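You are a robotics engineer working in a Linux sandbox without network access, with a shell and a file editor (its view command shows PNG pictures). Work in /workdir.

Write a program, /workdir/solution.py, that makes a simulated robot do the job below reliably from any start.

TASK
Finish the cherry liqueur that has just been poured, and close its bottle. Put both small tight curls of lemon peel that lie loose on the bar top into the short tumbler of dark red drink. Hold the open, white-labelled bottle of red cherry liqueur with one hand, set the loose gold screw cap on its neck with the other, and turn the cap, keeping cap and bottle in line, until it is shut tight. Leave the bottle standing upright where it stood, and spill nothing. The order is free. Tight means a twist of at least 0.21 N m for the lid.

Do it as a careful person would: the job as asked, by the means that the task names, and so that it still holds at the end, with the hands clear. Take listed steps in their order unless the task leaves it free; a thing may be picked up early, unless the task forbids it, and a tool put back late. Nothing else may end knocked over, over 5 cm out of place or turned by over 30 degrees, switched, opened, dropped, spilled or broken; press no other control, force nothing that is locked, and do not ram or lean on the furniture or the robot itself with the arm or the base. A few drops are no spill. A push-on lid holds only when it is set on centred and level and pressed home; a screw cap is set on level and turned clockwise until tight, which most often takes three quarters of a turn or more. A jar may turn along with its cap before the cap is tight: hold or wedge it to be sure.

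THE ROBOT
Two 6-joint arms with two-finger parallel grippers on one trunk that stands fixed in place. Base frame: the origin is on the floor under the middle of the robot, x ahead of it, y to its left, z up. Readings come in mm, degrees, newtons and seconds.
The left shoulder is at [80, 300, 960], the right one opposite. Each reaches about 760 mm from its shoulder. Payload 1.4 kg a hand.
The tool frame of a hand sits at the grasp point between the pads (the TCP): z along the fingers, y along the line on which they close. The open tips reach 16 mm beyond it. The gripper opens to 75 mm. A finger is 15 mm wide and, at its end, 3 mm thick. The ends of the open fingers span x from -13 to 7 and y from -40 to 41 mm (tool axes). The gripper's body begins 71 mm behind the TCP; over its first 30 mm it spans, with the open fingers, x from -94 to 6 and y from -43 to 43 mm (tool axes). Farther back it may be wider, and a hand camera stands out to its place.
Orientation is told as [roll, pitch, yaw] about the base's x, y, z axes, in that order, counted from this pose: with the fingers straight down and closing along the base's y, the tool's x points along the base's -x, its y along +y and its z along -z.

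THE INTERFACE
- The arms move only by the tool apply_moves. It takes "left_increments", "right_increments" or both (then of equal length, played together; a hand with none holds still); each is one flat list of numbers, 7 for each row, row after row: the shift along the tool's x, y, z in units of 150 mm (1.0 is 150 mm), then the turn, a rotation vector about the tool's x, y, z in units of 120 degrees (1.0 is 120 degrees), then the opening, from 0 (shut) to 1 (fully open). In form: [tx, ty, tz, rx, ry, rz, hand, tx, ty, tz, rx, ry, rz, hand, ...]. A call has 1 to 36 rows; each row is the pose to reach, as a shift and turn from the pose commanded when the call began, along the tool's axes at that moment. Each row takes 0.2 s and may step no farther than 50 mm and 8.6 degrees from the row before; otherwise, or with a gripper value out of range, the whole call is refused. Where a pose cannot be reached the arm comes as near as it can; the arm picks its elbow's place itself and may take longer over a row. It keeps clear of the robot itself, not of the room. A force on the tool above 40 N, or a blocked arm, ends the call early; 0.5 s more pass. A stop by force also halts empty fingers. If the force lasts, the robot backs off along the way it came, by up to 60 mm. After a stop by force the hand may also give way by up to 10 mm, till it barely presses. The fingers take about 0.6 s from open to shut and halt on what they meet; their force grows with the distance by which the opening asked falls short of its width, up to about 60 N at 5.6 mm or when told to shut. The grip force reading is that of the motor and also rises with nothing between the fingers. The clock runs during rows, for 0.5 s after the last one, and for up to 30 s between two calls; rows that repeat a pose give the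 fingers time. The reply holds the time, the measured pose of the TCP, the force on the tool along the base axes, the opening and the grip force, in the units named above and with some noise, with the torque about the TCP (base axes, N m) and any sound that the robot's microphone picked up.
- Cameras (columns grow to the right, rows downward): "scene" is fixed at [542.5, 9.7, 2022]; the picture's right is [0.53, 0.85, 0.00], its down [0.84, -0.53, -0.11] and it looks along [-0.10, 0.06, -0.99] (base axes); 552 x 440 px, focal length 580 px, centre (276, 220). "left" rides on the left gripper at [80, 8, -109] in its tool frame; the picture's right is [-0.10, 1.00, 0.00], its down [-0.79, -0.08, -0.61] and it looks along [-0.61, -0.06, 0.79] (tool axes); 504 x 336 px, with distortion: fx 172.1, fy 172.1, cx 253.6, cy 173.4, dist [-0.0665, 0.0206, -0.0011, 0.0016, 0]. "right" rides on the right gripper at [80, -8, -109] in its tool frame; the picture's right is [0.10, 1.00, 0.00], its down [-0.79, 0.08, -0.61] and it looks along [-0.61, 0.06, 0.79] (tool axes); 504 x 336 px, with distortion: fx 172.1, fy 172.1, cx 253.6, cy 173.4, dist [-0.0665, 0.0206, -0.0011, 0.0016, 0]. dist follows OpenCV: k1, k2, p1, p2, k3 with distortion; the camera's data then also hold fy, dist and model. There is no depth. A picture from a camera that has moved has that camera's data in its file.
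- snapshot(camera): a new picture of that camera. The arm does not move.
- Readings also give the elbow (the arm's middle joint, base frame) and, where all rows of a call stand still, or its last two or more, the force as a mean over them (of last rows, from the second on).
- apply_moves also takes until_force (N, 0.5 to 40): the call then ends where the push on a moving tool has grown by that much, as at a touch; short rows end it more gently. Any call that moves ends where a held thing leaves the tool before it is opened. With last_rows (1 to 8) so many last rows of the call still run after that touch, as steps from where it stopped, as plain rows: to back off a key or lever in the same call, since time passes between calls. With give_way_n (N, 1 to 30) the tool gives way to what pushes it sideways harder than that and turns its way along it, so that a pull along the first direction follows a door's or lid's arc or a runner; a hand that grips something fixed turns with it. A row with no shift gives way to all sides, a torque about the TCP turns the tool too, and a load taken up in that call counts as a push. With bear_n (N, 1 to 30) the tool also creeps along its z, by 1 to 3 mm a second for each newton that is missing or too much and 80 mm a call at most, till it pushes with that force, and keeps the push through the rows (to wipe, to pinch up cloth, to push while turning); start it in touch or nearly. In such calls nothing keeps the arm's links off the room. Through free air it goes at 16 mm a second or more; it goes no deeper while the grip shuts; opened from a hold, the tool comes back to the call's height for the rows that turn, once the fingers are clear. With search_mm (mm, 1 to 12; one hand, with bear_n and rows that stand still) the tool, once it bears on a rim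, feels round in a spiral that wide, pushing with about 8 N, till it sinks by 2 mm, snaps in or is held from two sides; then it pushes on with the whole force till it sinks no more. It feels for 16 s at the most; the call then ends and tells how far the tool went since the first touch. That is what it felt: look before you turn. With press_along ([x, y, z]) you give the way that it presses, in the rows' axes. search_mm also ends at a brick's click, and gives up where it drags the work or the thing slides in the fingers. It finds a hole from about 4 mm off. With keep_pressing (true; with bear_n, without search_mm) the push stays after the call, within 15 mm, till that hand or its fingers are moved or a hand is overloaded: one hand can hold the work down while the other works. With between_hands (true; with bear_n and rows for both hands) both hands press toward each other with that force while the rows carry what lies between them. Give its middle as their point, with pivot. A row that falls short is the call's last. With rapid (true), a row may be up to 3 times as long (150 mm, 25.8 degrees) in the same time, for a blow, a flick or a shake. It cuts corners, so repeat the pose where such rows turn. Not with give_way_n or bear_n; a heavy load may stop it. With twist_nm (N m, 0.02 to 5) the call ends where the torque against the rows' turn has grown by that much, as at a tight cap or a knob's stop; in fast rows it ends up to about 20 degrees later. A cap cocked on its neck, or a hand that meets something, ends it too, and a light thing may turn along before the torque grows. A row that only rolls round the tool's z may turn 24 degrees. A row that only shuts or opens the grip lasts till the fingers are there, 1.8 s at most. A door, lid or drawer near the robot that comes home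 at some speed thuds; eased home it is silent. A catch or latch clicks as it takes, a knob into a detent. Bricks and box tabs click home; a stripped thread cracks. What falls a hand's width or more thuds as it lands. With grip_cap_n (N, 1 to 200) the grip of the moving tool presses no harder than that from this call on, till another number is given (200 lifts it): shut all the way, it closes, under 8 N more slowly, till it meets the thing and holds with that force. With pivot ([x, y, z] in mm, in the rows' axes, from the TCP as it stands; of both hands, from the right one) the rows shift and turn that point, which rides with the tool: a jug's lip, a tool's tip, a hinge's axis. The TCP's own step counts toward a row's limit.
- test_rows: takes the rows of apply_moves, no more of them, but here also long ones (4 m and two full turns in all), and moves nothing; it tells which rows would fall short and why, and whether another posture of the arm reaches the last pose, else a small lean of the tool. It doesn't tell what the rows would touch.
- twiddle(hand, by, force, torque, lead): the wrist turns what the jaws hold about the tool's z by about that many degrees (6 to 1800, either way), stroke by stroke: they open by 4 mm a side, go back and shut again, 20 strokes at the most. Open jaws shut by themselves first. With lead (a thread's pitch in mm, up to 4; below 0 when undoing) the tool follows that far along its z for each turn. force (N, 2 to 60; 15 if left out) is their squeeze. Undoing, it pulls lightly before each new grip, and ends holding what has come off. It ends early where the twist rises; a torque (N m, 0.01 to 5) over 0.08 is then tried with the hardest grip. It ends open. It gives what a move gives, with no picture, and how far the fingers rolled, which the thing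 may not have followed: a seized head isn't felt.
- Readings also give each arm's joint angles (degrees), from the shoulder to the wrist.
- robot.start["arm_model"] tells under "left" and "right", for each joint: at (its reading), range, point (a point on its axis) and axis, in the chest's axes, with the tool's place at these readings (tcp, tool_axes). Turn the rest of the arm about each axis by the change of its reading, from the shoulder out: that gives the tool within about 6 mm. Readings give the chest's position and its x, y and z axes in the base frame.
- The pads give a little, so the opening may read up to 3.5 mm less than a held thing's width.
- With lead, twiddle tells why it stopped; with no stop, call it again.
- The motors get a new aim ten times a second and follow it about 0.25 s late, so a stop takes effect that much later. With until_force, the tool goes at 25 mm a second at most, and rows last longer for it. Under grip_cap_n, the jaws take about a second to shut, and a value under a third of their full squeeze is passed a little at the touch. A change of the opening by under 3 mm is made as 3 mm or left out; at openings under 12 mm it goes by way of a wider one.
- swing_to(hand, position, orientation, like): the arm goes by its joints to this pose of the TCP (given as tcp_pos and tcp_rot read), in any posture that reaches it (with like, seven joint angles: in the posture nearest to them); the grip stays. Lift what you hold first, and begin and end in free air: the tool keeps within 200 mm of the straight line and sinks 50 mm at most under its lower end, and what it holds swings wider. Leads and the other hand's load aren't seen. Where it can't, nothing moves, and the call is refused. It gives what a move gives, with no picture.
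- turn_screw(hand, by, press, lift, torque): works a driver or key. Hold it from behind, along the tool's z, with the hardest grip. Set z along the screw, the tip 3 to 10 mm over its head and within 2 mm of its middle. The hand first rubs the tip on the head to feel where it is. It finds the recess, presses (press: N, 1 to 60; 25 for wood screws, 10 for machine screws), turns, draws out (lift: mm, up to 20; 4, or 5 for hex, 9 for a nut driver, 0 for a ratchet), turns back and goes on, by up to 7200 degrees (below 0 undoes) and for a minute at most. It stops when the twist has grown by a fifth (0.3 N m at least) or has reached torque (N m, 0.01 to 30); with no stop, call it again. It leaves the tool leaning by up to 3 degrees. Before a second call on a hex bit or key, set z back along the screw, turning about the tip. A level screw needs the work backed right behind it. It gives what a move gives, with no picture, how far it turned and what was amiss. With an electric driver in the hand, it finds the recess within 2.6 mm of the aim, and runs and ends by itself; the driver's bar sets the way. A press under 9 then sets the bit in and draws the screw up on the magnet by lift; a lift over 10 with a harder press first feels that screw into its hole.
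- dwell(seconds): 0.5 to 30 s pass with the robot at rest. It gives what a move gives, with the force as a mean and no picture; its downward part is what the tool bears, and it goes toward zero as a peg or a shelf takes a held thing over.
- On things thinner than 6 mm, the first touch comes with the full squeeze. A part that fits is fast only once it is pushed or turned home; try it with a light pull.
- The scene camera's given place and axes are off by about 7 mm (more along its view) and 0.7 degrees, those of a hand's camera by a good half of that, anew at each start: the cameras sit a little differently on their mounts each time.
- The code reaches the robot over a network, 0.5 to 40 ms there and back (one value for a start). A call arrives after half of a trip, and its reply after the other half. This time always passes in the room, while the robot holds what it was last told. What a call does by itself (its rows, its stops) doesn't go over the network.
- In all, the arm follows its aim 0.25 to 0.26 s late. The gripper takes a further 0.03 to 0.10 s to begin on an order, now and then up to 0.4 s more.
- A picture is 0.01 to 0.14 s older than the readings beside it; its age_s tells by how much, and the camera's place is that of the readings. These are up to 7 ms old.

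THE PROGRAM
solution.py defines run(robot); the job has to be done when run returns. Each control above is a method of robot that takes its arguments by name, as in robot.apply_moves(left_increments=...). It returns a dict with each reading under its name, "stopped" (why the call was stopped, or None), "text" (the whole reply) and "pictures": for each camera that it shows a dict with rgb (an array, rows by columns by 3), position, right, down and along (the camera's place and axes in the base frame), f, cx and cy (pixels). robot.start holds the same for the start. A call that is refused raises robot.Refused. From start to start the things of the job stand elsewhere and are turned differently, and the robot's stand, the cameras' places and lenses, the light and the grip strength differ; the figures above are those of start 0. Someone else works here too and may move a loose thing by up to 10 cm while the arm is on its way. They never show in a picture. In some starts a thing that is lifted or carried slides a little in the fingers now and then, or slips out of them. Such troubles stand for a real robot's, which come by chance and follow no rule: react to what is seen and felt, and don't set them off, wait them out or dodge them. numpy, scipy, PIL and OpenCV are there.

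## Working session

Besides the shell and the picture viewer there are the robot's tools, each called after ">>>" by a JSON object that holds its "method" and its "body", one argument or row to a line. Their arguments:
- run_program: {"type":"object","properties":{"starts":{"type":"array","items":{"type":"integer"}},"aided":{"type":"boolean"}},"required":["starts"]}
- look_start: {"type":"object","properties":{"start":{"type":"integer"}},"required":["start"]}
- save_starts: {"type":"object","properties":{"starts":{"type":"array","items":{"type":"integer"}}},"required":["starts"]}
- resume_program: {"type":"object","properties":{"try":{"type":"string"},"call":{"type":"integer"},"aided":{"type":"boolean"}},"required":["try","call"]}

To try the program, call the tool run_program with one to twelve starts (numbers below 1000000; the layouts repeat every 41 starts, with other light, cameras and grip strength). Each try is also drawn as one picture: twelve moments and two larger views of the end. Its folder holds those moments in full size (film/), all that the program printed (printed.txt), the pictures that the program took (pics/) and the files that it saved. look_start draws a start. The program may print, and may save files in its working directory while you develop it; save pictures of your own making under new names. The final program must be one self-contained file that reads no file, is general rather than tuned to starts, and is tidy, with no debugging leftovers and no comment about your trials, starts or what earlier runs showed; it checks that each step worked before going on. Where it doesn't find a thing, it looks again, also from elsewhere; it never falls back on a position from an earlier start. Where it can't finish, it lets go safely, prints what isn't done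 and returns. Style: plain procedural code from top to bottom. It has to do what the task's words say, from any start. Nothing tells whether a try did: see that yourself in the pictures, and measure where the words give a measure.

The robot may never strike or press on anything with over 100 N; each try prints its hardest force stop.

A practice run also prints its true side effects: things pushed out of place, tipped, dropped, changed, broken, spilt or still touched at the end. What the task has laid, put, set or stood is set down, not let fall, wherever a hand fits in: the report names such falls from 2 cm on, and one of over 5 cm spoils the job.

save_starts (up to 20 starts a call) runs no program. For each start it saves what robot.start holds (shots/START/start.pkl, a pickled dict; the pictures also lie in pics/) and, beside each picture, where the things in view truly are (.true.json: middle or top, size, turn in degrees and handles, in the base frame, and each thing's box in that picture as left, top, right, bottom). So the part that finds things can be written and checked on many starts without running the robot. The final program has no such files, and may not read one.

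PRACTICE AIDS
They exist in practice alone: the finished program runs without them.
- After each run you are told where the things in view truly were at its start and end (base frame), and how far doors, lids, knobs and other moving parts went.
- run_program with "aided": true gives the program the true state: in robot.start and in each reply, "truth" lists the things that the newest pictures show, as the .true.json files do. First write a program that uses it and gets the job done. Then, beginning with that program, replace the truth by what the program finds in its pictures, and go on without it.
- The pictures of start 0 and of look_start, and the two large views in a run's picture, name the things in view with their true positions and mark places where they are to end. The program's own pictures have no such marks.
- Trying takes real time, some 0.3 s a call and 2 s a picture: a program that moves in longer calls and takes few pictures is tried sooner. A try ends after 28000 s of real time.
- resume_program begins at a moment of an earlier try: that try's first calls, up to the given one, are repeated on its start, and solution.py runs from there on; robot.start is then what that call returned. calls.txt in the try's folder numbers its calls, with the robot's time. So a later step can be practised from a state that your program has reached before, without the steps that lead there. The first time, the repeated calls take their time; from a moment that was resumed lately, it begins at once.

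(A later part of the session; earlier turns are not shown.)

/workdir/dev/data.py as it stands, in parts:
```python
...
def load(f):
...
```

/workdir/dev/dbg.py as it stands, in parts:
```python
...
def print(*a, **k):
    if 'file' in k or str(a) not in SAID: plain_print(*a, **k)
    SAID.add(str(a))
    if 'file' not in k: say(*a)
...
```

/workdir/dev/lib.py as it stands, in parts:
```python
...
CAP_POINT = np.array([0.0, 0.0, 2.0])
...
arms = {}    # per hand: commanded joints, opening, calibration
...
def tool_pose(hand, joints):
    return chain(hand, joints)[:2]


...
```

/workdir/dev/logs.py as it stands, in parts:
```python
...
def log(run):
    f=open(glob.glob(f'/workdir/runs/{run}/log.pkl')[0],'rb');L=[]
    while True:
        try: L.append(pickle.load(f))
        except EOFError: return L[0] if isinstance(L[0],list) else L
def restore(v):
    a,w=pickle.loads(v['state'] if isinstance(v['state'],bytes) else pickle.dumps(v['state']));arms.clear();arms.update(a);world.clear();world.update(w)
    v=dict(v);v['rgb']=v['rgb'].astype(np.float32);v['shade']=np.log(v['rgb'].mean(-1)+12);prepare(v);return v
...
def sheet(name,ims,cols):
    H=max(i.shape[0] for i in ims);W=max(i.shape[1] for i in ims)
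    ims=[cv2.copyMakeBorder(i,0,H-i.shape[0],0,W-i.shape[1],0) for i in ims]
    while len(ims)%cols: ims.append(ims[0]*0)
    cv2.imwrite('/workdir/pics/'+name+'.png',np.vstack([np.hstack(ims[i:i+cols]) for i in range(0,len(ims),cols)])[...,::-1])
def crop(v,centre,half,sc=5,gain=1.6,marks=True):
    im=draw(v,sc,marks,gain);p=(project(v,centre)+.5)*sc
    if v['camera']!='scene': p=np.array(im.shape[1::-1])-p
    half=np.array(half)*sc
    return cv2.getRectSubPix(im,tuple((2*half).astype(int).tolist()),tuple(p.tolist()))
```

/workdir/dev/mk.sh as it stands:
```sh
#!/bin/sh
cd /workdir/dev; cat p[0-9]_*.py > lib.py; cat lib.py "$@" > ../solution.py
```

```bash
cd /workdir/dev; for s in 302 140; do echo == $s; grep -v -E "turn|survey$|near [a-z]|released|in tumbler|TRUTH cap .* 1012" ../runs/050_start$s/detail.txt | cut -c1-190; done
```

```text
== 302
[35 58]   found {'bottle': [612.0, 241.0, 920.0], 'tumbler': [610.0, -14.0, 920.0], 'cap': [504.0, 250.0, 920.0], 'curl 1': [523.0, 31.0, 920.0], 'curl 2': [442.0, -173.0, 920.0]} capped Fal
[39 68]   locate curl 2 right err [ 442.5 -169.9  920. ] old [ 442.4 -172.8  920. ]
[42 76]     settle right q [ 16.  15.  98.  44.  79. -24.] [ 0.6 -0.2  0.6]
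[43 79]   grasp curl 2 right w 15.2 F 6.5 tcp [ 440.8 -170.9  934.9]
[45 85] confirm tumbler
[48 85]   evidence tumbler ['0.00', '0.00', '0.69']
[52 96]     settle right q [27. 31. 78.  6. 90. -0.] [-0.6  0.4 -2.1] [ 0.1 -0.2 -1.2]
[59 109]   locate curl 1 right err [522.9  32.  920. ] old [523.5  31.4 920. ]
[64 124]     settle right q [ 39.  42.  64.  38. 107.  22.] [ 1.1 -0.3  1.1] [0.2 0.5 3.4] [0.2 0.8 0.6]
[65 126]   grasp curl 1 right w 15.2 F 6.2 tcp [519.9  32.7 934.5]
[67 132] confirm tumbler
[70 132]   evidence tumbler ['0.00', '0.00', '0.59']
[74 144]     settle right q [27. 31. 78.  6. 90. -0.] [-0.8 -0.2 -1.9] [ 0.6 -0.4 -0.9]
[108 205]   found {'bottle': [613.0, 242.0, 920.0], 'tumbler': [609.0, -14.0, 920.0], 'cap': [505.0, 251.0, 920.0]} capped False
[112 214]   locate cap left err [498.2 248.  920. ] old [504.7 251.3 920. ]
[117 229]     settle left q [ 6. 21. 90. 44. 90.  1.] [ 0.1  0.1 -1.5] [-1.5 -0.6 -1.1] [0.3 0.1 0.6]
[118 231]   grasp cap left w 30.7 F 30.3 tcp [496.  248.9 938.5]
[122 240]     settle left q [  4.   7. 107.  41.  90.  -0.] [-0.6  0.3  0.9]
[127 255] confirm bottle
[130 255]   evidence bottle ['0.00', '0.00', '1.05']
[135 271]     settle right q [ 44.  71.  25. -25.  90.  -0.] [-0.9  0.2  3.3] [-0.9  0.2  1.4] [ 1.7 -0.1 -4.8]
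[136 272]   grasp bottle right w 26.7 F 52.2 tcp [ 611.4  239.3 1106.8]
[139 276]   locate cap left err [436.6 268.  920. ] old [436.7 267.3 920. ]
[142 285]     settle left q [  4. -14. 159. -37.  90.  -0.] [-0.4 -0.1 -1.2]
[143 288]   grasp cap left w 31.0 F 30.5 tcp [433.9 267.8 930. ]
[148 302]     settle left q [ 5. 17. 63. 28. 90. -0.] [ 0.9 -0.3 -1.8] [-0.8 -0.5 -0.1]
[148 302] hover
[152 313]     settle left q [ 5. 16. 65. 27. 90. -0.] [ 0.3 -0.1 -2.6] [-0.6 -0.4  1.5] [-0.  -0.8 -0. ]
[157 332] Trouble: the cap did not find the neck
[161 343]     settle left q [  4. -14. 159. -37.  90.  -0.] [-1.   0.2 -0.8]
[196 406]   found {'bottle': [610.0, 241.0, 920.0], 'tumbler': [611.0, -14.0, 920.0], 'cap': [443.0, 271.0, 920.0]} capped False
[199 418] confirm bottle
[202 418]   evidence bottle ['0.82', '0.00', '0.69']
[207 433]     settle right q [ 44.  68.  31. -27.  90.  -0.] [-1.6  1.4 -0.3] [-0.  -1.7  6.1] [ 1.1  0.8 -0.8]
[208 434]   grasp bottle right w 29.4 F 51.8 tcp [ 608.4  239.3 1103. ]
[211 439]   locate cap left err [431.5 267.9 920. ] old [442.6 271.1 920. ]
[215 451]     settle left q [  4. -15. 160. -36.  91.   0.] [-0.7 -0.9 -1.3] [-0.4  0.9 -0.9]
[216 453]   grasp cap left w 30.7 F 31.1 tcp [429.9 268.9 931.5]
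[222 472]     settle left q [-2. 20. 58. 32. 64. -9.] [ 1.2 -0.5 -4.6] [-0.3  0.9  1.2] [ 0.4 -0.7 -1.8]
[222 472] hover
[226 482]     settle left q [-2. 19. 60. 31. 64. -9.] [ 0.2 -0.2 -2. ] [ 0.6 -0.1 -1.9] [ 0.3 -0.   0.9]
[246 545] Trouble: the cap did not find the neck
[252 564]     settle left q [  4. -15. 160. -36.  91.   0.] [ 2.1 -0.5  5. ] [ 2.3 -0.8  5.1] [2.6 0.3 4.7]
[287 629]   found {'bottle': [611.0, 241.0, 920.0], 'tumbler': [612.0, -13.0, 920.0], 'cap': [444.0, 270.0, 920.0]} capped False
[290 640] confirm bottle
[293 640]   evidence bottle ['0.86', '0.00', '0.79']
[298 656]     settle right q [ 44.  69.  29. -26.  90.  -0.] [-0.6  0.1  2.1] [  1.    1.6 -11.3] [ 0.4 -2.4 10.7]
[299 657]   grasp bottle right w 25.7 F 52.2 tcp [ 607.7  237.1 1118.3]
[302 662]   locate cap left err [435.7 268.1 920. ] old [443.8 269.7 920. ]
[306 674]     settle left q [  4. -14. 159. -37.  91.   0.] [-0.7 -0.3 -1.4] [ 0.5  0.  -0.6]
[307 676]   grasp cap left w 30.7 F 30.7 tcp [434.3 268.2 931.1]
[312 691]     settle left q [ -6.  29.  42.  44.  47. -18.] [ 1.7  0.5 -3.8] [-1.  -0.6 -0.1]
[312 691] hover
[316 702]     settle left q [ -6.  28.  45.  42.  47. -18.] [-0.2 -0.8 -1.8] [ 0.1  0.5 -1.1] [ 0.7 -0.9  0.5]
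[334 759]   seated 21 calls, shift [-3.6 -2.1  0. ] height 249.4432319474006
[334 759] seated
[339 769]     settle left q [ 11.  15.  72.  22. 110.   7.] [ 0.7 -0.5 -2. ] [ 0.5 -0.4 -0.4]
[340 770]   grasp cap left w 30.4 F 52.5 tcp [ 606.3  239.2 1168. ]
[348 782]     settle left q [ 11.  15.  72.  22. 110.   7.] [ 0.6 -0.7 -1. ]
[349 784]   grasp cap left w 30.4 F 51.8 tcp [ 606.5  239.  1167.4]
[358 800]     settle left q [ 11.  15.  72.  22. 110.   7.] [ 0.5 -0.4 -2.5] [-0.7  0.1  0.9]
[359 801]   grasp cap left w 30.4 F 51.3 tcp [ 605.2  239.1 1169.7]
[368 817]     settle left q [ 11.  15.  72.  22. 110.   7.] [ 0.2  0.1 -3.4] [0.4 0.2 0.5]
[369 818]   grasp cap left w 30.4 F 52.0 tcp [ 605.8  239.7 1169.3]
[378 834]     settle left q [ 11.  15.  72.  22. 110.   7.] [ 0.4 -0.5 -1.8] [-0.  -0.3 -0.7]
[379 834]   grasp cap left w 30.7 F 52.0 tcp [ 606.2  239.1 1167.8]
[389 854]     settle left q [ 11.  15.  72.  22. 110.   7.] [-0.1 -0.8 -1.7] [ 0.3 -1.4 -0.9] [ 0.2  1.1 -0.8]
[390 855]   grasp cap left w 30.4 F 52.3 tcp [ 606.   240.2 1168. ]
[398 872]     settle left q [ 11.  15.  72.  22. 110.   7.] [-0.6 -0.9 -2.5] [ 1.2  1.  -0.4] [-0.  -1.2  0.1]
[399 873]   grasp cap left w 30.4 F 52.3 tcp [ 605.6  238.4 1168.9]
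[435 940]   found {'bottle': [611.0, 241.0, 920.0], 'tumbler': [608.0, -12.0, 920.0]} capped True
[435 940] Done.
== 140
[35 59]   found {'bottle': [536.0, 60.0, 920.0], 'tumbler': [459.0, -212.0, 920.0], 'cap': [502.0, 151.0, 920.0], 'curl 1': [481.0, -29.0, 920.0], 'curl 2': [572.0, -143.0, 920.0]} capped Fa
[39 72]   locate curl 1 left err [479.8 -28.8 920. ] old [480.6 -29.3 920. ]
[44 87]     settle left q [39. 38. 69. 39. 98. 11.] [-0.5 -0.4  2.6] [ 0.8 -0.4  2.6] [ 1.  -0.1  2.5]
[45 89]   grasp curl 1 left w 23.4 F 2.4 tcp [477.  -27.7 936.4]
[47 94] confirm tumbler
[50 94]   evidence tumbler ['0.00', '0.00', '0.00']
[52 98]   evidence tumbler ['1.35']
[57 113]     settle left q [52. 41. 62. 12. 90. -0.] [-0.2  0.2 -3.9] [-0.7 -0.2  0.6]
[64 133]   locate curl 2 right err [ 571.3 -141.8  920. ] old [ 571.7 -142.6  920. ]
[69 147]     settle right q [ 25.  50.  49.  56. 129.  54.] [ 0.1 -0.5  2.1] [ 0.3 -0.6  2.2] [ 0.3 -1.7  1.9]
[70 150]   grasp curl 2 right w 14.7 F 7.7 tcp [ 567.4 -139.9  935.2]
[72 157] confirm tumbler
[75 157]   evidence tumbler ['1.07', '1.12', '0.96']
[79 169]     settle right q [12. 22. 78. 55. 90.  0.] [-0.1 -0.6 -1.6] [-0.1 -0.3 -0.3]
[113 231]   found {'bottle': [537.0, 60.0, 920.0], 'tumbler': [460.0, -211.0, 920.0], 'cap': [504.0, 151.0, 920.0]} capped False
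[117 241]   locate cap left err [496.5 150.2 920. ] old [503.9 151.4 920. ]
[120 249]     settle left q [ 21.  31.  75.  53. 103.  30.] [-0.   0.3 -0.8]
[121 250]   grasp cap left w 30.6 F 28.9 tcp [493.9 150.1 936.7]
[125 260]     settle left q [22. 16. 97. 42. 90. -0.] [-0.7 -0.6 -1. ]
[130 274] confirm bottle
[133 274]   evidence bottle ['0.00', '0.00', '0.00']
[135 278]   evidence bottle ['1.25']
[140 292]     settle right q [ 23.  37.  83. -46.  38.  13.] [ 0.1  0.6 -3.4] [-0.8 -0.1 -0.1]
[141 293]   grasp bottle right w 26.4 F 50.7 tcp [ 536.5   55.7 1110. ]
[144 298]   locate cap left err [434.8 148.5 920. ] old [434.5 148.6 920. ]
[147 307]     settle left q [ 22.   3. 156. -59.  90.  -0.] [-0.5 -0.3  0. ]
[148 309]   grasp cap left w 30.6 F 30.2 tcp [432.4 148.7 931.4]
[153 326]     settle left q [26.  9. 81. 10. 90.  0.] [ 0.4  0.1 -2.5] [-0.2  0.3  0.5]
[153 326] hover
[157 336]     settle left q [26.  9. 82.  9. 90.  0.] [-0.2 -0.2 -1.7] [-0.1 -0.2 -1.5] [-0.6  0.3 -1. ]
[177 400] Trouble: the cap did not find the neck
[183 419]     settle left q [ 22.   3. 156. -59.  90.  -0.] [ 2.1 -0.5  7.3] [ 2.6 -1.4  6.8] [ 1.7 -0.8  6.8]
[218 483]   found {'bottle': [537.0, 60.0, 920.0], 'tumbler': [460.0, -212.0, 920.0], 'cap': [443.0, 149.0, 920.0]} capped False
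[221 494] confirm bottle
[224 494]   evidence bottle ['0.00', '0.00', '0.00']
[226 497]   evidence bottle ['1.16']
[231 511]     settle right q [ 23.  37.  83. -46.  38.  13.] [-0.1  0.  -1.8] [ 0.2 -0.   1. ]
[232 512]   grasp bottle right w 26.1 F 50.7 tcp [ 536.2   56.3 1110.5]
[235 518]   locate cap left err [438.2 147.2 920. ] old [442.8 148.6 920. ]
[238 527]     settle left q [ 22.   4. 155. -59.  91.   0.] [-0.6 -0.1 -0.7]
[239 529]   grasp cap left w 30.6 F 29.5 tcp [435.8 147.3 931.6]
[244 544]     settle left q [19. 12. 76. 13. 63. -5.] [-0.9  0.3 -2.8] [-0.1 -0.6 -1. ]
[244 544] hover
[246 547]     settle left q [19. 12. 78. 11. 63. -5.] [-0.3 -0.9 -0.1]
[262 599]   seated 17 calls, shift [-2.1 -2.   0. ] height 255.21534600837367
[262 599] seated
[268 613]     settle left q [ 33.   9.  87.   5. 111.   4.] [-0.1 -0.  -1.9] [-0.1 -0.6 -2.5] [-0.3  0.6  0.9]
[269 615]   grasp cap left w 30.6 F 50.7 tcp [ 532.5   59.8 1169.6]
[280 634]     settle left q [ 33.   9.  87.   5. 111.   4.] [-0.8  0.4 -1.7] [ 0.2 -1.  -1. ]
[281 636]   grasp cap left w 30.3 F 50.2 tcp [ 533.6   59.8 1167.3]
[292 656]     settle left q [ 33.   9.  87.   5. 111.   4.] [-0.9 -0.3 -1.8] [ 0.7  0.3 -0.6]
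[293 656]   grasp cap left w 30.6 F 51.3 tcp [ 533.4   59.6 1167.6]
[303 672]     settle left q [ 33.   9.  87.   5. 111.   4.] [-0.6 -0.5 -1. ]
[304 674]   grasp cap left w 30.6 F 51.0 tcp [ 532.5   59.4 1167.4]
[313 688]     settle left q [ 33.   9.  87.   5. 111.   4.] [-0.3 -0.5 -0.8]
[314 690]   grasp cap left w 30.6 F 51.0 tcp [ 532.9   59.4 1167.8]
[350 757]   found {'bottle': [537.0, 60.0, 920.0], 'tumbler': [460.0, -212.0, 920.0]} capped True
[350 757] Done.
```

```bash
cd /workdir/dev; grep -H -E "seated [0-9]" ../runs/0{43,44,48,50}_*/detail.txt | sed 's/..\/runs\///; s/\/detail.txt//' | cut -c1-120; cat logs.py; cat e21.py c21.py
```

```text
043_start115:[222 378]   seated 12 calls, shift [-1.9  2.9  0. ] height 249.08759194860113
043_start116:[221 391]   seated 9 calls, shift [ 0.1 -2.4  0. ] height 246.92279529262737
043_start117:[202 354]   seated 11 calls, shift [-1.   0.1  0. ] height 248.61216484463125
043_start118:[230 411]   seated 10 calls, shift [-1.3  0.6  0. ] height 248.14922444825493
043_start119:[184 324]   seated 9 calls, shift [-1.8  2.3  0. ] height 245.7052019351811
043_start120:[266 503]   seated 10 calls, shift [-0.8 -1.8  0. ] height 247.71385740852133
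043_start121:[226 408]   seated 8 calls, shift [ 2.9 -0.9  0. ] height 247.15648161693048
043_start122:[175 305]   seated 9 calls, shift [-1.  -0.7  0. ] height 249.328961431856
043_start123:[197 348]   seated 14 calls, shift [-2.   1.7  0. ] height 246.9878538322787
043_start124:[243 421]   seated 16 calls, shift [-1.5  0.8  0. ] height 247.06549102380473
043_start125:[179 312]   seated 8 calls, shift [-0.5  0.4  0. ] height 253.07352359540118
043_start126:[230 386]   seated 9 calls, shift [-0.6 -0.6  0. ] height 248.51396550641311
044_start127:[213 370]   seated 9 calls, shift [ 1.7 -1.8  0. ] height 251.3836097345602
044_start128:[266 466]   seated 9 calls, shift [ 2.4 -1.2  0. ] height 245.47676985338376
044_start129:[185 335]   seated 19 calls, shift [-0.4  1.1  0. ] height 250.8645574627842
044_start130:[201 340]   seated 13 calls, shift [-2.6 -0.4  0. ] height 247.5473389600561
044_start131:[181 317]   seated 11 calls, shift [-0.8 -0.1  0. ] height 247.9779969695935
044_start132:[175 312]   seated 6 calls, shift [2.7 0.1 0. ] height 248.73456218599858
044_start133:[264 438]   seated 7 calls, shift [ 0.1 -1.2  0. ] height 250.84150569970848
044_start134:[223 381]   seated 17 calls, shift [-1.7 -1.1  0. ] height 247.36118185460646
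044_start135:[178 310]   seated 10 calls, shift [-0.7  0.2  0. ] height 246.79708490194184
044_start136:[194 343]   seated 11 calls, shift [-1.2  0.2  0. ] height 249.8044569486865
044_start137:[178 323]   seated 16 calls, shift [-4.  -0.3  0. ] height 244.9881216935794
044_start138:[178 324]   seated 15 calls, shift [-3.6  0.5  0. ] height 247.34892723906046
048_start139:[203 364]   seated 10 calls, shift [ 1.6 -3.4  0. ] height 247.49994978323116
048_start141:[211 378]   seated 17 calls, shift [-2.2  0.3  0. ] height 248.56151997633788
048_start143:[151 256]   seated 6 calls, shift [ 1.2 -0.5  0. ] height 248.21510975505498
048_start144:[268 466]   seated 15 calls, shift [-3.3  0.9  0. ] height 245.93725469220794
048_start145:[213 388]   seated 13 calls, shift [-1.2 -0.6  0. ] height 249.02642454867873
048_start146:[218 399]   seated 16 calls, shift [-1.9 -1.1  0. ] height 250.59301037073737
048_start147:[214 382]   seated 14 calls, shift [-1.3 -1.7  0. ] height 248.34857301422494
048_start189:[198 369]   seated 6 calls, shift [1.3 0.3 0. ] height 246.62492356690973
048_start265:[379 685]   seated 11 calls, shift [-1.2 -1.4  0. ] height 250.14381867001885
048_start300:[227 416]   seated 17 calls, shift [-2.3  0.1  0. ] height 249.65732418762445
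048_start301:[156 283]   seated 10 calls, shift [-1.  -0.1  0. ] height 248.04093085828777
050_start140:[262 599]   seated 17 calls, shift [-2.1 -2.   0. ] height 255.21534600837367
050_start302:[334 759]   seated 21 calls, shift [-3.6 -2.1  0. ] height 249.4432319474006
050_start303:[207 427]   seated 14 calls, shift [-0.1 -1.9  0. ] height 246.1956413743319
050_start304:[166 361]   seated 17 calls, shift [-1.9 -2.7  0. ] height 247.80153830097288
050_start305:[207 421]   seated 13 calls, shift [-2.2  1.7  0. ] height 252.11701616417486
050_start306:[253 548]   seated 8 calls, shift [ 3.  -3.2  0. ] height 247.79860585007873
050_start307:[161 338]   seated 10 calls, shift [-0.6 -0.2  0. ] height 247.14339383722063
050_start308:[186 408]   seated 20 calls, shift [-3.6  0.7  0. ] height 252.831186266568
050_start309:[249 498]   seated 11 calls, shift [-1.2 -0.1  0. ] height 249.92750083923784
050_start310:[209 424]   seated 11 calls, shift [-3.  -0.6  0. ] height 250.6635520517516
050_start311:[210 438]   seated 14 calls, shift [-0.3  0.3  0. ] height 247.47445955608964
050_start312:[208 460]   seated 7 calls, shift [1.  0.3 0. ] height 246.2136364646508
from lib import *
import lib,pickle,glob,sys
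np.set_printoptions(suppress=True,precision=1,linewidth=220)
def log(run):
    f=open(glob.glob(f'/workdir/runs/{run}/log.pkl')[0],'rb');L=[]
    while True:
        try: L.append(pickle.load(f))
        except EOFError: return L[0] if isinstance(L[0],list) else L
def restore(v):
    a,w=pickle.loads(v['state'] if isinstance(v['state'],bytes) else pickle.dumps(v['state']));arms.clear();arms.update(a);world.clear();world.update(w)
    v=dict(v);v['rgb']=v['rgb'].astype(np.float32);v['shade']=np.log(v['rgb'].mean(-1)+12);prepare(v);return v
def draw(v,sc=1.5,marks=True,gain=1.0):
    im=cv2.resize(np.clip(v['rgb']*gain,0,255).astype(np.uint8),None,fx=sc,fy=sc,interpolation=cv2.INTER_CUBIC)
    def pts(P,c):
        for p in project(v,P).reshape(-1,2):
            if np.isfinite(p).all(): cv2.circle(im,tuple(((p+.5)*sc-.5).round().astype(int).tolist()),int(sc>2),c,-1)
    if marks:
      for n,L in v['truth'].items():
        for t in L:
            if n=='tumbler':
                for r,h in ((34,0),(39,92),(32,22)): pts(ring(v,t[:3],r,h,np.arange(0,360,10)),(0,255,0))
            if n=='bottle':
                for r,h in ((36,0),(12.5,253),(12.5,190)): pts(ring(v,t[:3],r,h,np.arange(0,360,15)),(0,255,0))
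    if v['camera']!='scene': im=im[::-1,::-1].copy()
    cv2.putText(im,v['tag']+' '+v['camera'],(4,14),0,0.5,(0,255,0),1);return im
def sheet(name,ims,cols):
    H=max(i.shape[0] for i in ims);W=max(i.shape[1] for i in ims)
    ims=[cv2.copyMakeBorder(i,0,H-i.shape[0],0,W-i.shape[1],0) for i in ims]
    while len(ims)%cols: ims.append(ims[0]*0)
    cv2.imwrite('/workdir/pics/'+name+'.png',np.vstack([np.hstack(ims[i:i+cols]) for i in range(0,len(ims),cols)])[...,::-1])
def crop(v,centre,half,sc=5,gain=1.6,marks=True):
    im=draw(v,sc,marks,gain);p=(project(v,centre)+.5)*sc
    if v['camera']!='scene': p=np.array(im.shape[1::-1])-p
    half=np.array(half)*sc
    return cv2.getRectSubPix(im,tuple((2*half).astype(int).tolist()),tuple(p.tolist()))

# seating experiment from the hover view
def run(robot):
    resume(robot, RUN, CALL)
    hand = next(h for h in HANDS if arms[h]['load'] == 'cap')
    axes = tool_pose(hand, world['last_goal'][1])[1]
    yaw, pitch = heading(axes[:, 2]), np.degrees(np.arccos(-axes[2, 2]))
    neck = world['things']['bottle']
    inner = shake
    def shown(hand, joints):
        r = inner(hand, joints); T = truth_now()
        plain_print('shake aim %.1f' % (tool_pose(hand, joints)[0][2] - 920), 'mid', cap_middle(hand), 'w', width(hand), 'true cap', [t for t in T.get('cap', []) if t[2] > 1100], T.get('bottle')); return r
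    globals()['shake'] = shown
    try: neck = plain_seat(hand, neck, yaw, pitch); plain_print('ok')
    except RuntimeError as e: plain_print(e)
    neck = at_height(cap_middle(hand), 0)
    for h in EXTRA: shake(hand, turning_poses(hand, neck, yaw, pitch, h))
RUN='048_start140'; CALL=155; EXTRA=[235, 229, 243, 262, 277]
```

```bash
cd /workdir/dev; ls ../shots | tr '\n' ' '; ls ../shots/15 ../shots/15/pics; python3 -c "
import json,glob
f=glob.glob('../shots/15/pics/*scene*.true.json')[0]
print(open(f).read()[:1500])"
```

```text
0 1 10 107 11 12 13 14 148 15 16 17 18 19 2 20 21 22 23 24 25 26 27 28 29 3 30 31 32 33 34 35 36 37 38 39 4 40 41 42 5 55 6 62 63 66 7 72 8 9 ../shots/15:
pics
start.pkl

../shots/15/pics:
000_left.json
000_left.png
000_left.true.json
000_right.json
000_right.png
000_right.true.json
000_scene.json
000_scene.png
000_scene.true.json
{"time_s": 0.0, "things": [{"name": "lemon twist", "centre": [443.0, -173.0, 928.0], "size": [31.0, 16.0, 16.0], "yaw": 49.0, "tilt": 166, "foot_top_z": [918.0, 938.0], "box": [163, 207, 174, 219]}, {"name": "tumbler", "centre": [610.0, -13.0, 966.0], "size": [80.0, 78.0, 92.0], "yaw": 14.0, "tilt": 0, "foot_top_z": [920.0, 1012.0], "box": [158, 291, 205, 337]}, {"name": "lemon twist", "centre": [522.0, 31.0, 928.0], "size": [31.0, 16.0, 16.0], "yaw": -163.0, "tilt": 166, "foot_top_z": [918.0, 938.0], "box": [225, 285, 234, 301]}, {"name": "liqueur bottle", "centre": [608.0, 242.0, 1046.0], "size": [72.0, 72.0, 253.0], "yaw": 32.0, "tilt": 0, "foot_top_z": [920.0, 1173.0], "box": [279, 365, 323, 409]}, {"name": "lid", "centre": [500.0, 250.0, 931.0], "size": [32.0, 32.0, 22.0], "yaw": 90.0, "tilt": 0, "foot_top_z": [920.0, 942.0], "box": [321, 331, 338, 348]}, {"name": "middle bar drawer", "centre": [553.0, -200.0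, 771.0], "handles": [[355.0, -200.0, 795.0]], "moves": "slides", "axis": [-1.0, 0.0, 0.0], "now": 0.0, "shut_open": [0.0, 320.0]}, {"name": "left bar drawer", "centre": [553.0, 490.0, 771.0], "handles": [[355.0, 490.0, 795.0]], "moves": "slides", "axis": [-1.0, 0.0, 0.0], "now": 0.0, "shut_open": [0.0, 320.0]}, {"name": "lemon juice bottle", "centre": [720.0, -406.0, 1014.0], "size": [53.0, 53.0, 188.0], "yaw": 100.0, "tilt": 0, "foot_top_z": [920.0, 1108.0], "box": [0, 252, 14, 276]}]}
```

```bash
cd /workdir/dev; cat > t53.py <<'E'
import json,glob,re,ast,numpy as np
NAMES = {'liqueur bottle': 'bottle', 'tumbler': 'tumbler', 'lid': 'cap', 'lemon twist': 'curl'}
for d in sorted(glob.glob('../runs/0[3-9]*_start*/detail.txt')):
    s=int(re.search(r'start(\d+)',d).group(1)); 
    T={}
    for f in glob.glob(f'../shots/{s%41}/pics/*.true.json'):
        for t in json.load(open(f))['things']:
            if t['name'] in NAMES: T.setdefault(NAMES[t['name']],set()).add(tuple(t['centre'][:2]))
    L=[l for l in open(d) if 'found {' in l]
    if not L or not L[0].startswith('[3'): continue
    F=ast.literal_eval(L[0][L[0].index('{'):L[0].index('}')+1])
    if max(abs(v[2]) if len(v)>2 else 0 for v in F.values())<900: continue
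    e={n:min(np.hypot(v[0]-t[0],v[1]-t[1]) for t in T.get(n.split()[0],[(0,0)])) for n,v in F.items()}
    print(d[8:20],' '.join('%s %.0f'%(n[:3],x) for n,x in e.items()), '<<<' if max(e.values())>10 else '')
E
python3 t53.py
```

```text
037_start106 bot 4 tum 2 cap 3 cur 1 cur 1 
037_start108 bot 1 tum 6 cap 1 cur 6 cur 3 
037_start109 bot 1 tum 1 cap 3 cur 1 cur 1 
037_start110 bot 2 tum 3 cap 2 cur 1 cur 1 
037_start111 bot 2 tum 3 cap 3 cur 1 cur 4 
037_start112 bot 2 tum 1 cap 7 cur 3 cur 7 
037_start113 bot 4 tum 3 cap 1 cur 2 cur 1 
037_start114 bot 4 tum 4 cap 4 cur 2 cur 1 
043_start115 bot 2 tum 1 cap 3 cur 1 cur 1 
043_start116 bot 4 tum 4 cap 3 cur 5 cur 3 
043_start117 bot 1 tum 3 cap 4 cur 1 cur 1 
043_start118 bot 3 tum 3 cap 3 cur 1 cur 1 
043_start119 bot 1 tum 0 cap 4 cur 2 cur 1 
043_start120 bot 2 tum 3 cap 1 cur 2 cur 2 
043_start121 bot 0 tum 3 cap 2 cur 1 cur 0 
043_start122 bot 1 tum 2 cap 1 cur 1 cur 1 
043_start123 bot 3 tum 3 cap 6 cur 2 cur 1 
043_start124 bot 2 tum 3 cap 4 cur 1 cur 1 
043_start125 bot 3 tum 1 cap 4 cur 1 cur 1 
043_start126 bot 1 tum 1 cap 4 cur 1 cur 1 
044_start127 bot 2 tum 5 cap 3 cur 5 cur 5 
044_start128 bot 1 tum 3 cap 2 cur 0 cur 3 
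044_start129 bot 2 tum 3 cap 2 cur 2 cur 0 
044_start130 bot 1 tum 3 cap 2 cur 1 cur 0 
044_start131 bot 1 tum 2 cap 2 cur 1 cur 1 
044_start132 bot 2 tum 4 cap 2 cur 2 cur 1 
044_start133 bot 4 tum 4 cap 2 cur 4 cur 4 
044_start134 bot 2 tum 2 cap 1 cur 2 cur 2 
044_start135 bot 3 tum 4 cap 3 cur 2 cur 3 
044_start136 bot 1 tum 2 cap 1 cur 2 cur 1 
044_start137 bot 1 tum 2 cap 673 cur 1 cur 1 <<<
044_start138 bot 3 tum 2 cap 4 cur 2 cur 1 
048_start139 bot 6 tum 1 cap 4 cur 4 cur 6 
048_start140 bot 2 tum 4 cap 2 cur 1 cur 1 
048_start141 bot 2 tum 3 cap 4 cur 0 cur 1 
048_start143 bot 2 tum 5 cap 2 cur 1 cur 2 
048_start144 bot 6 tum 3 cap 4 cur 3 cur 2 
048_start145 bot 0 tum 4 cap 3 cur 2 cur 141 <<<
048_start146 bot 1 tum 4 cap 4 cur 1 cur 1 
048_start147 bot 2 tum 4 cap 2 cur 1 cur 2 
048_start189 bot 4 tum 1 cap 4 cur 3 cur 2 
048_start265 bot 3 tum 6 cap 2 cur 4 cur 4 
048_start300 bot 1 tum 4 cap 2 cur 3 cur 2 
048_start301 bot 1 tum 1 cap 673 cur 1 cur 1 <<<
050_start140 bot 1 tum 4 cap 2 cur 1 cur 1 
050_start302 bot 4 tum 1 cap 4 cur 1 cur 1 
050_start303 bot 6 tum 3 cap 6 cur 7 cur 7 
050_start304 bot 1 tum 5 cap 3 cur 1 cur 1 
050_start305 bot 1 tum 2 cap 2 cur 1 cur 1 
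050_start306 bot 1 tum 3 cap 1 cur 1 cur 1 
050_start307 bot 4 tum 5 cap 3 cur 2 cur 4 
050_start308 bot 3 tum 1 cap 5 cur 2 cur 3 
050_start309 bot 3 tum 4 cap 1 cur 140 cur 1 <<<
050_start310 bot 2 tum 1 cap 3 cur 0 cur 1 
050_start311 bot 4 tum 4 cap 3 cur 1 cur 1 
050_start312 bot 3 tum 5 cap 7 cur 2 cur 1 
```

```bash
cd /workdir/dev; echo "RUN='050_start302'; CALL=149; EXTRA=[]" > c21.py; sh mk.sh dbg.py e21.py c21.py; sed -n 146,152p ../runs/050_start302/calls.txt | cut -c1-150
```

```text
146 295.5 s apply_moves
147 299.0 s apply_moves
148 302.5 s apply_moves
149 302.6 s snapshot
150 306.1 s apply_moves
151 309.6 s apply_moves
152 313.2 s apply_moves
```

```bash
cd /workdir/runs; grep -h "Trouble" 0[3-9]*/detail.txt | sed 's/^\[[0-9 ]*\] //' | cut -c1-80 | sort | uniq -c | sort -rn; grep -l "no longer" 0[3-9]*/detail.txt
```

```text
     47 Trouble: the cap is no longer where it was
     21 Trouble: the left hand did not get through
      6 Trouble: the cap did not find the neck
      4 Trouble: a curl is not in sight
      3 Trouble: the tumbler is no longer where it was
      3 Trouble: a curl is out of reach
      2 Trouble: the tumbler is not in sight
      2 Trouble: the fingers missed the curl 1
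      2 Trouble: the fingers missed the bottle
      2 Trouble: the curl is no longer where it was
      2 Trouble: the cap does not sit on the neck
      2 Trouble: no way was found for the hand
      1 Trouble: the right hand was stopped: stopped in row 18 (right hand): the held th
      1 Trouble: the right hand was stopped: out of reach
      1 Trouble: the right hand met something
      1 Trouble: the right hand did not get through
      1 Trouble: the left hand was stopped: stopped in row 14 (left hand): the held thin
      1 Trouble: the left hand met something
      1 Trouble: the fingers missed the curl 2
      1 Trouble: the curl 2 slipped out of the fingers
      1 Trouble: the curl 1 slipped out of the fingers
030_start13/detail.txt
030_start14/detail.txt
030_start15/detail.txt
030_start16/detail.txt
030_start17/detail.txt
030_start22/detail.txt
030_start23/detail.txt
040_start142/detail.txt
040_start183/detail.txt
048_start265/detail.txt
```

>>> {"method": "resume_program", "body": {
  "try": "050_start302",
  "call": 149,
  "aided": true
}}

```text
start 302: the program ran to its end; ended at 335 s after 16 calls; force stops 0; side effects: liqueur bottle is still touched; liqueur bottle/cap is still touched; picture: runs/051_start302/film.png
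truly, at the start (base frame, mm): lemon twist middle [443.0, -173.0, 928.0], turned 49.0 degrees; tumbler middle [610.0, -13.0, 966.0], turned 14.0 degrees; lemon twist middle [522.0, 31.0, 928.0], turned -163.0 degrees; liqueur bottle middle [608.0, 242.0, 1046.0], turned 32.0 degrees; lid middle [500.0, 250.0, 931.0], turned 90.0 degrees; middle bar drawer middle [553.0, -200.0, 771.0], slid to 0.0 (shut 0.0, open 320.0); left bar drawer middle [553.0, 490.0, 771.0], slid to 0.0 (shut 0.0, open 320.0); lemon juice bottle middle [720.0, -406.0, 1014.0], turned 100.0 degrees; lemon juice bottle stopper middle [721.0, -370.0, 1029.0], turned to -157.3 degrees (shut 0.0, open 180.0)
truly, at the end (base frame, mm): tumbler middle [610.0, -13.0, 966.0], turned 14.0 degrees; liqueur bottle middle [608.0, 242.0, 1047.0], turned 32.0 degrees; lid middle [620.0, 244.0, 1205.0], turned 96.0 degrees; lemon reamer middle [755.0, 325.0, 951.0], turned -90.0 degrees; lemon middle [865.0, 194.0, 953.0]; empty swing-top bottle lever middle [738.0, 534.0, 1068.0], turned to -0.0 degrees (shut 0.0, open 135.0); empty swing-top bottle stopper middle [745.0, 534.0, 1113.0], turned to 0.0 degrees (shut 0.0, open 180.0); empty swing-top bottle bail middle [745.0, 534.0, 1093.0], turned to -0.0 degrees (shut 0.0, open 170.0); lemon dish middle [880.0, 170.0, 939.0], turned 90.0 degrees; lemon middle [888.0, 145.0, 951.0]; empty swing-top bottle middle [745.0, 534.0, 1014.0], turned -90.0 degrees; left bar drawer middle [553.0, 490.0, 771.0], slid to 0.0 (shut 0.0, open 320.0); lemon half middle [995.0, 355.0, 951.0], turned 90.0 degrees
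truly, parts that move: middle bar drawer slides from 0 (shut) to 320 (open) mm: 0 at the start, 0 to 0 on the way, 0 at the end; left bar drawer slides from 0 (shut) to 320 (open) mm: 0 at the start, 0 to 0 on the way, 0 at the end; lemon juice bottle stopper turns from 0 (shut) to 180 (open) degrees: -157.3 at the start, -157.3 to -157.3 on the way, -157.3 at the end; lemon juice bottle lever turns from 0 (shut) to 135 (open) degrees: 24.3 at the start, 24.3 to 24.3 on the way, 24.3 at the end; lemon juice bottle bail turns from 0 (shut) to 170 (open) degrees: 168.1 at the start, 168.1 to 168.1 on the way, 168.1 at the end; honey syrup bottle lever turns from 0 (shut) to 135 (open) degrees: 25 at the start, 25 to 25 on the way, 25 at the end; empty swing-top bottle lever turns from 0 (shut) to 135 (open) degrees: -0 at the start, -0 to -0 on the way, -0 at the end; empty swing-top bottle stopper turns from 0 (shut) to 180 (open) degrees: 0 at the start, 0 to 0 on the way, 0 at the end
shake aim 272.6 mid [ 613.   241.3 1189. ] w 30.7 true cap [array([ 613.,  243., 1193.,   96.,    2.])] [array([ 608.,  242., 1047.,   32.,    0.])]
shake aim 274.4 mid [ 612.4  241.4 1192.4] w 30.7 true cap [array([ 613.,  242., 1196.,   96.,    2.])] [array([ 608.,  242., 1047.,   32.,    0.])]
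shake aim 245.4 mid [ 614.4  242.6 1179.8] w 30.7 true cap [array([ 615.,  244., 1184.,   96.,    1.])] [array([ 608.,  242., 1046.,   32.,    0.])]
shake aim 245.4 mid [ 616.7  242.8 1179.9] w 30.7 true cap [array([ 617.,  244., 1184.,   96.,    1.])] [array([ 608.,  242., 1046.,   32.,    0.])]
shake aim 245.4 mid [ 619.2  242.9 1179.4] w 30.7 true cap [array([ 619.,  243., 1184.,   96.,    2.])] [array([ 608.,  242., 1046.,   32.,    0.])]
shake aim 286.8 mid [ 619.9  243.1 1201.9] w 30.7 true cap [array([ 620.,  244., 1205.,   96.,    2.])] [array([ 608.,  242., 1047.,   32.,    0.])]
the cap did not find the neck
```

```bash
cd /workdir/dev; sh mk.sh dbg.py; cat > t54.py <<'E'
from logs import *
ims=[]
for r in ['050_start302','050_start304','050_start306','050_start308','050_start310','050_start311']:
    for v in log(r):
        if v['tag'] in ('hover',):
            v=restore(v); hand=v['camera']
            p,a=tool_pose(hand,v['arms'][hand]+arms[hand]['offset'])
            ims.append(crop(v,p+a@CAP_POINT-[0,0,25],(60,60),sc=3,gain=1.3,marks=False))
sheet('a',ims,4)
E
python3 t54.py
```

```text
(no output)
```

View /workdir/pics/a.png

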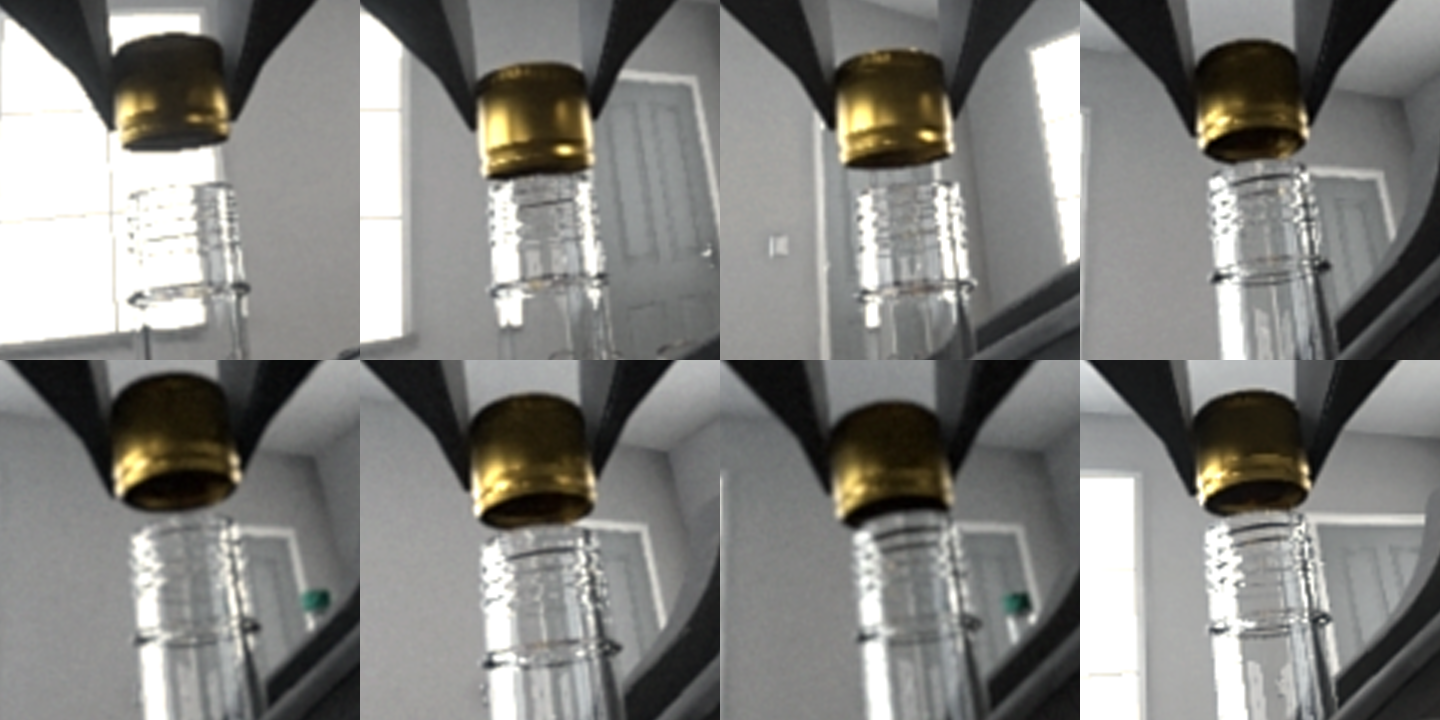

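```bash
cd /workdir/dev; cat p2_*.py p4_*.py
```

```text
# ------------------------------------------------------------------- cameras

def project(view, points):
    """Pixel columns and rows of points; NaN for those behind the camera or far off its axis."""
    local = (points - view["place"]) @ view["axes"].T
    ahead = np.where(local[..., 2] > 0.4 * length(local), local[..., 2], np.nan)
    x, y = local[..., 0] / ahead, local[..., 1] / ahead
    k1, k2, p1, p2, k3 = view["distortion"]
    square = x * x + y * y
    scale = 1 + square * (k1 + square * (k2 + square * k3))
    bent = np.stack([x * scale + 2 * p1 * x * y + p2 * (square + 2 * x * x),
                     y * scale + 2 * p2 * x * y + p1 * (square + 2 * y * y)], -1)
    return bent * np.diag(view["lens"])[:2] + view["lens"][:2, 2]


def camera_rays(view, pixels):
    """Unit rays through pixels, in the camera's axes."""
    flat = cv2.undistortPointsIter(np.asarray(pixels, float).reshape(-1, 1, 2), view["lens"],
                                   view["distortion"], None, None, (3, 20, 1e-9)).reshape(-1, 2)
    rays = np.column_stack([flat, np.ones(len(flat))])
    return rays / length(rays)[:, None]


def sample(image, pixels):
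    """The image's values at pixels; NaN outside it."""
    flat = np.nan_to_num(pixels.reshape(-1, 2), nan=-9.0).astype(np.float32)
    padded = np.pad(flat, ((0, -len(flat) % 1024), (0, 0))).reshape(-1, 1024, 2)
    values = cv2.remap(image, padded, None, cv2.INTER_LINEAR, borderValue=(np.nan,) * 4)
    return values.reshape(-1, *image.shape[2:])[:len(flat)].reshape(*pixels.shape[:-1], *image.shape[2:])


def values_at(view, image, points):
    return sample(image, project(view, points))


def balanced(rgb):
    """The picture without its colour cast; most of the room is grey."""
    tint = np.median(((rgb + 2) / (rgb[..., 1:2] + 2)).reshape(-1, 3), axis=0)
    return np.minimum(rgb * (tint.max() / tint), 255) * (tint[1] / tint.max())


def make_view(camera, picture):
    rough = np.array([picture["right"], picture["down"], picture["along"]], float)
    lens = np.array([[picture["f"], 0, picture["cx"] - 0.5],
                     [0, picture.get("fy", picture["f"]), picture["cy"] - 0.5], [0, 0, 1]])
    view = {"camera": camera, "rgb": balanced(np.asarray(picture["rgb"], np.float32)), "lens": lens,
            "distortion": np.array(picture.get("dist", np.zeros(5)), float),
            "place": np.array(picture["position"], float),
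            "axes": Rotation.from_matrix(rough).as_matrix()}
    view["shade"] = np.log(view["rgb"].mean(-1) + 12)
    return view


def find_mat(views, angles, distances, gaps):
    """Heading and distance of the bar's front edge, told by the pale mat behind the dark strip."""
    scores = np.zeros((len(angles), len(distances)))
    for row, angle in enumerate(angles):
        normal = direction(angle)
        line = (BAR_Z * UP + (distances + STRIP_DEPTH)[:, None, None] * normal
                + np.arange(-900.0, 900, 15)[:, None] * direction(angle + 90))
        steps = [values_at(view, view["shade"], line + gap * normal)
                 - values_at(view, view["shade"], line - gap * normal) for view in views for gap in gaps]
        scores[row] = np.nansum(np.clip(steps, -1, 1), axis=(0, 2))
    row, column = np.unravel_index(scores.argmax(), scores.shape)
    return angles[row], distances[column]


def find_bar(view):
    angle, distance = find_mat([view], np.arange(-70, 70, 2.0), np.arange(170, 720, 10.0), (20, 60))
    return find_mat([view], angle + np.arange(-3, 3, 0.25), distance + np.arange(-25, 25, 1.0), (3, 6))


# --------------------------------------------------------------- calibration

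def mounted(view, errors):
    """The view with its camera's errors applied; a hand's camera is told in the tool's axes."""
    place, axes = view["mount"]
    return {**view, "place": place + errors[9:12] @ axes,
            "axes": Rotation.from_rotvec(errors[12:], degrees=True).as_matrix() @ axes}


def camera_pose(view, errors):
    """Place and axes of a view's camera, given that camera's errors."""
    own = mounted(view, errors)
    place, axes = own["place"], own["axes"]
    if view["camera"] in HANDS:
        arm = arms[view["camera"]]
        joints = np.array([view["arms"][view["camera"]], arm["first_joints"]]) + errors[:6]
        (tool, first), (frame, _) = tool_pose(view["camera"], joints)
        place, axes = arm["first_place"] + errors[6:9] + tool - first + frame @ place, axes @ frame.T
    return place, axes


def unhidden(view):
    """Mask of the pixels that the robot's arms do not cover."""
    mask = np.ones(view["shade"].shape, np.uint8)
    for hand in HANDS:
        joints = view["arms"][hand] + arms[hand]["offset"]
        place, axes, bulk = chain(hand, joints)
        fingers = finger_points(view["openings"][hand])
        body = np.column_stack(grid((-94, 6), (-45, 45), (-62, -101, -125)))
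        for part in (fingers[fingers[:, 1] < 0], fingers[fingers[:, 1] > 0], body):
            outline = project(view, place + part @ axes.T)
            outline = outline[np.isfinite(outline).all(1)].astype(np.int32)
            if len(outline) > 2:
                cv2.fillConvexPoly(mask, cv2.convexHull(outline), 0)
        if hand != view["camera"]:
            centres = np.vstack([bulk, place + axes @ [-44, 0, -125]])
            for centre, pixel in zip(centres, project(view, centres)):
                if np.isfinite(pixel).all():
                    radius = 45 * view["lens"][0, 0] / ((centre - view["place"]) @ view["axes"][2])
                    cv2.circle(mask, pixel.astype(int).tolist(), int(radius), 0, -1)
    return cv2.erode(mask, np.ones((9, 9))) > 0


def straight_edges(view):
    """For each straight edge in the view, the normal of its plane and its length in pixels."""
    grey = (255 * (view["rgb"].mean(-1) / 255) ** 0.7).astype(np.uint8)
    ends = cv2.createLineSegmentDetector(cv2.LSD_REFINE_STD).detect(grey)[0]
    ends = np.zeros((0, 2, 2)) if ends is None else ends.reshape(-1, 2, 2)
    sizes = length(ends[:, 0] - ends[:, 1])
    keep = (sizes > 14) & (sample(view["seen"].astype(np.float32), ends.mean(1)) > 0.9)
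    if not keep.any():
        return np.zeros((0, 3)), np.zeros(0)
    normals = np.cross(camera_rays(view, ends[keep, 0]), camera_rays(view, ends[keep, 1]))
    return normals / length(normals)[:, None], sizes[keep]


def find_gripper(hand, views):
    """Where the open gripper's middle lies in the axes of its own camera."""
    view = mounted(views[0], ERROR_MEAN)
    shade = cv2.GaussianBlur(np.mean([view["shade"] for view in views], 0), (0, 0), 0.7)
    first, last, lighter = np.moveaxis(GRIPPER_EDGES * [1, SIDE[hand], 1], 1, 0)
    points = np.linspace(first, last, 8)
    best = np.zeros(3)
    for step in (2.0, 0.7, 0.2):
        shifts = best + step * np.column_stack(grid(*[range(-7, 8)] * 3))
        light, dark = (values_at(view, shade, points + shifts[:, None, None] + side * lighter) for side in (0.9, -0.9))
        best = shifts[np.clip(light - dark, -0.6, 0.6).mean((1, 2)).argmax()]
    return view["axes"] @ (GRIPPER_MIDDLE + best - view["place"])


def calibrate(views, marks, limits):
    """Fit the cameras' errors, the bar's heading and the places of marks to the views.

    The room's straight edges run along, across or upright to the bar; marks are yellow things on it.
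    limits are the outlier limits of the successive rounds. Returns the marks' places.
    """
    count = len(ERROR_SPREAD)
    state = np.concatenate([world["errors"][camera] for camera in CAMERAS]
                           + [[world["bar_heading"]], marks[:, :2].ravel()])
    shared = np.arange(3 * count, len(state))
    spread = np.concatenate([ERROR_SPREAD, ERROR_SPREAD, 1.8 * ERROR_SPREAD, np.full(len(shared), 500.0)])
    expected = np.concatenate([ERROR_MEAN, ERROR_MEAN, np.zeros(count), state[shared]])

    def misfit(view, values, pairing=None):
        place, axes = camera_pose(view, values[:count])
        normals, sizes = view["edges"]
        slants = np.degrees(normals @ axes @ turn(2, values[count]))
        places = np.column_stack([values[count + 1:].reshape(-1, 2), marks[:, 2]])
        misses = project({**view, "place": place, "axes": axes}, places)[:, None] - view["blobs"][:, :2]
        if pairing is None:
            near = length(misses) * length(places - place)[:, None] / view["lens"][0, 0] < 25
            pairing = np.abs(slants).argmin(1), near & (near.sum(1, keepdims=True) == 1)
        slants = slants[np.arange(len(slants)), pairing[0]] / np.hypot(0.4, 16 / sizes)
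        misses = [slants, misses[pairing[1]].ravel()]
        if view["camera"] in HANDS:
            own = mounted(view, values[:count])
            misses.append(own["axes"] @ (GRIPPER_MIDDLE - own["place"]) - arms[view["camera"]]["gripper"])
        return np.concatenate(misses), pairing

    for limit in limits:
        normal, pull = np.diag(spread ** -2), (expected - state) / spread ** 2
        for view in views:
            used = np.concatenate([count * CAMERAS.index(view["camera"]) + np.arange(count), shared])
            misses, pairing = misfit(view, state[used])
            slopes = np.nan_to_num([(misfit(view, state[used] + step, pairing)[0] - misses) / 0.01
                                    for step in 0.01 * np.eye(len(used))])
            weighted = slopes / (1 + (misses / limit) ** 2) ** 2
            normal[np.ix_(used, used)] += weighted @ slopes.T
            pull[used] -= weighted @ misses
        state = state + np.linalg.solve(normal, pull)

    world["errors"] = dict(zip(CAMERAS, state[:3 * count].reshape(3, count)))
    world["bar_heading"] = state[3 * count]
    for hand, arm in arms.items():
        arm["offset"] = world["errors"][hand][:6]
        arm["shift"] = arm["shift"] + (arm["first_place"] + world["errors"][hand][6:9]
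                                       - tool_pose(hand, arm["first_joints"] + arm["offset"])[0])
    for view in views:
        view["place"], view["axes"] = camera_pose(view, world["errors"][view["camera"]])
    return np.column_stack([state[shared[1:]].reshape(-1, 2), marks[:, 2]])
```

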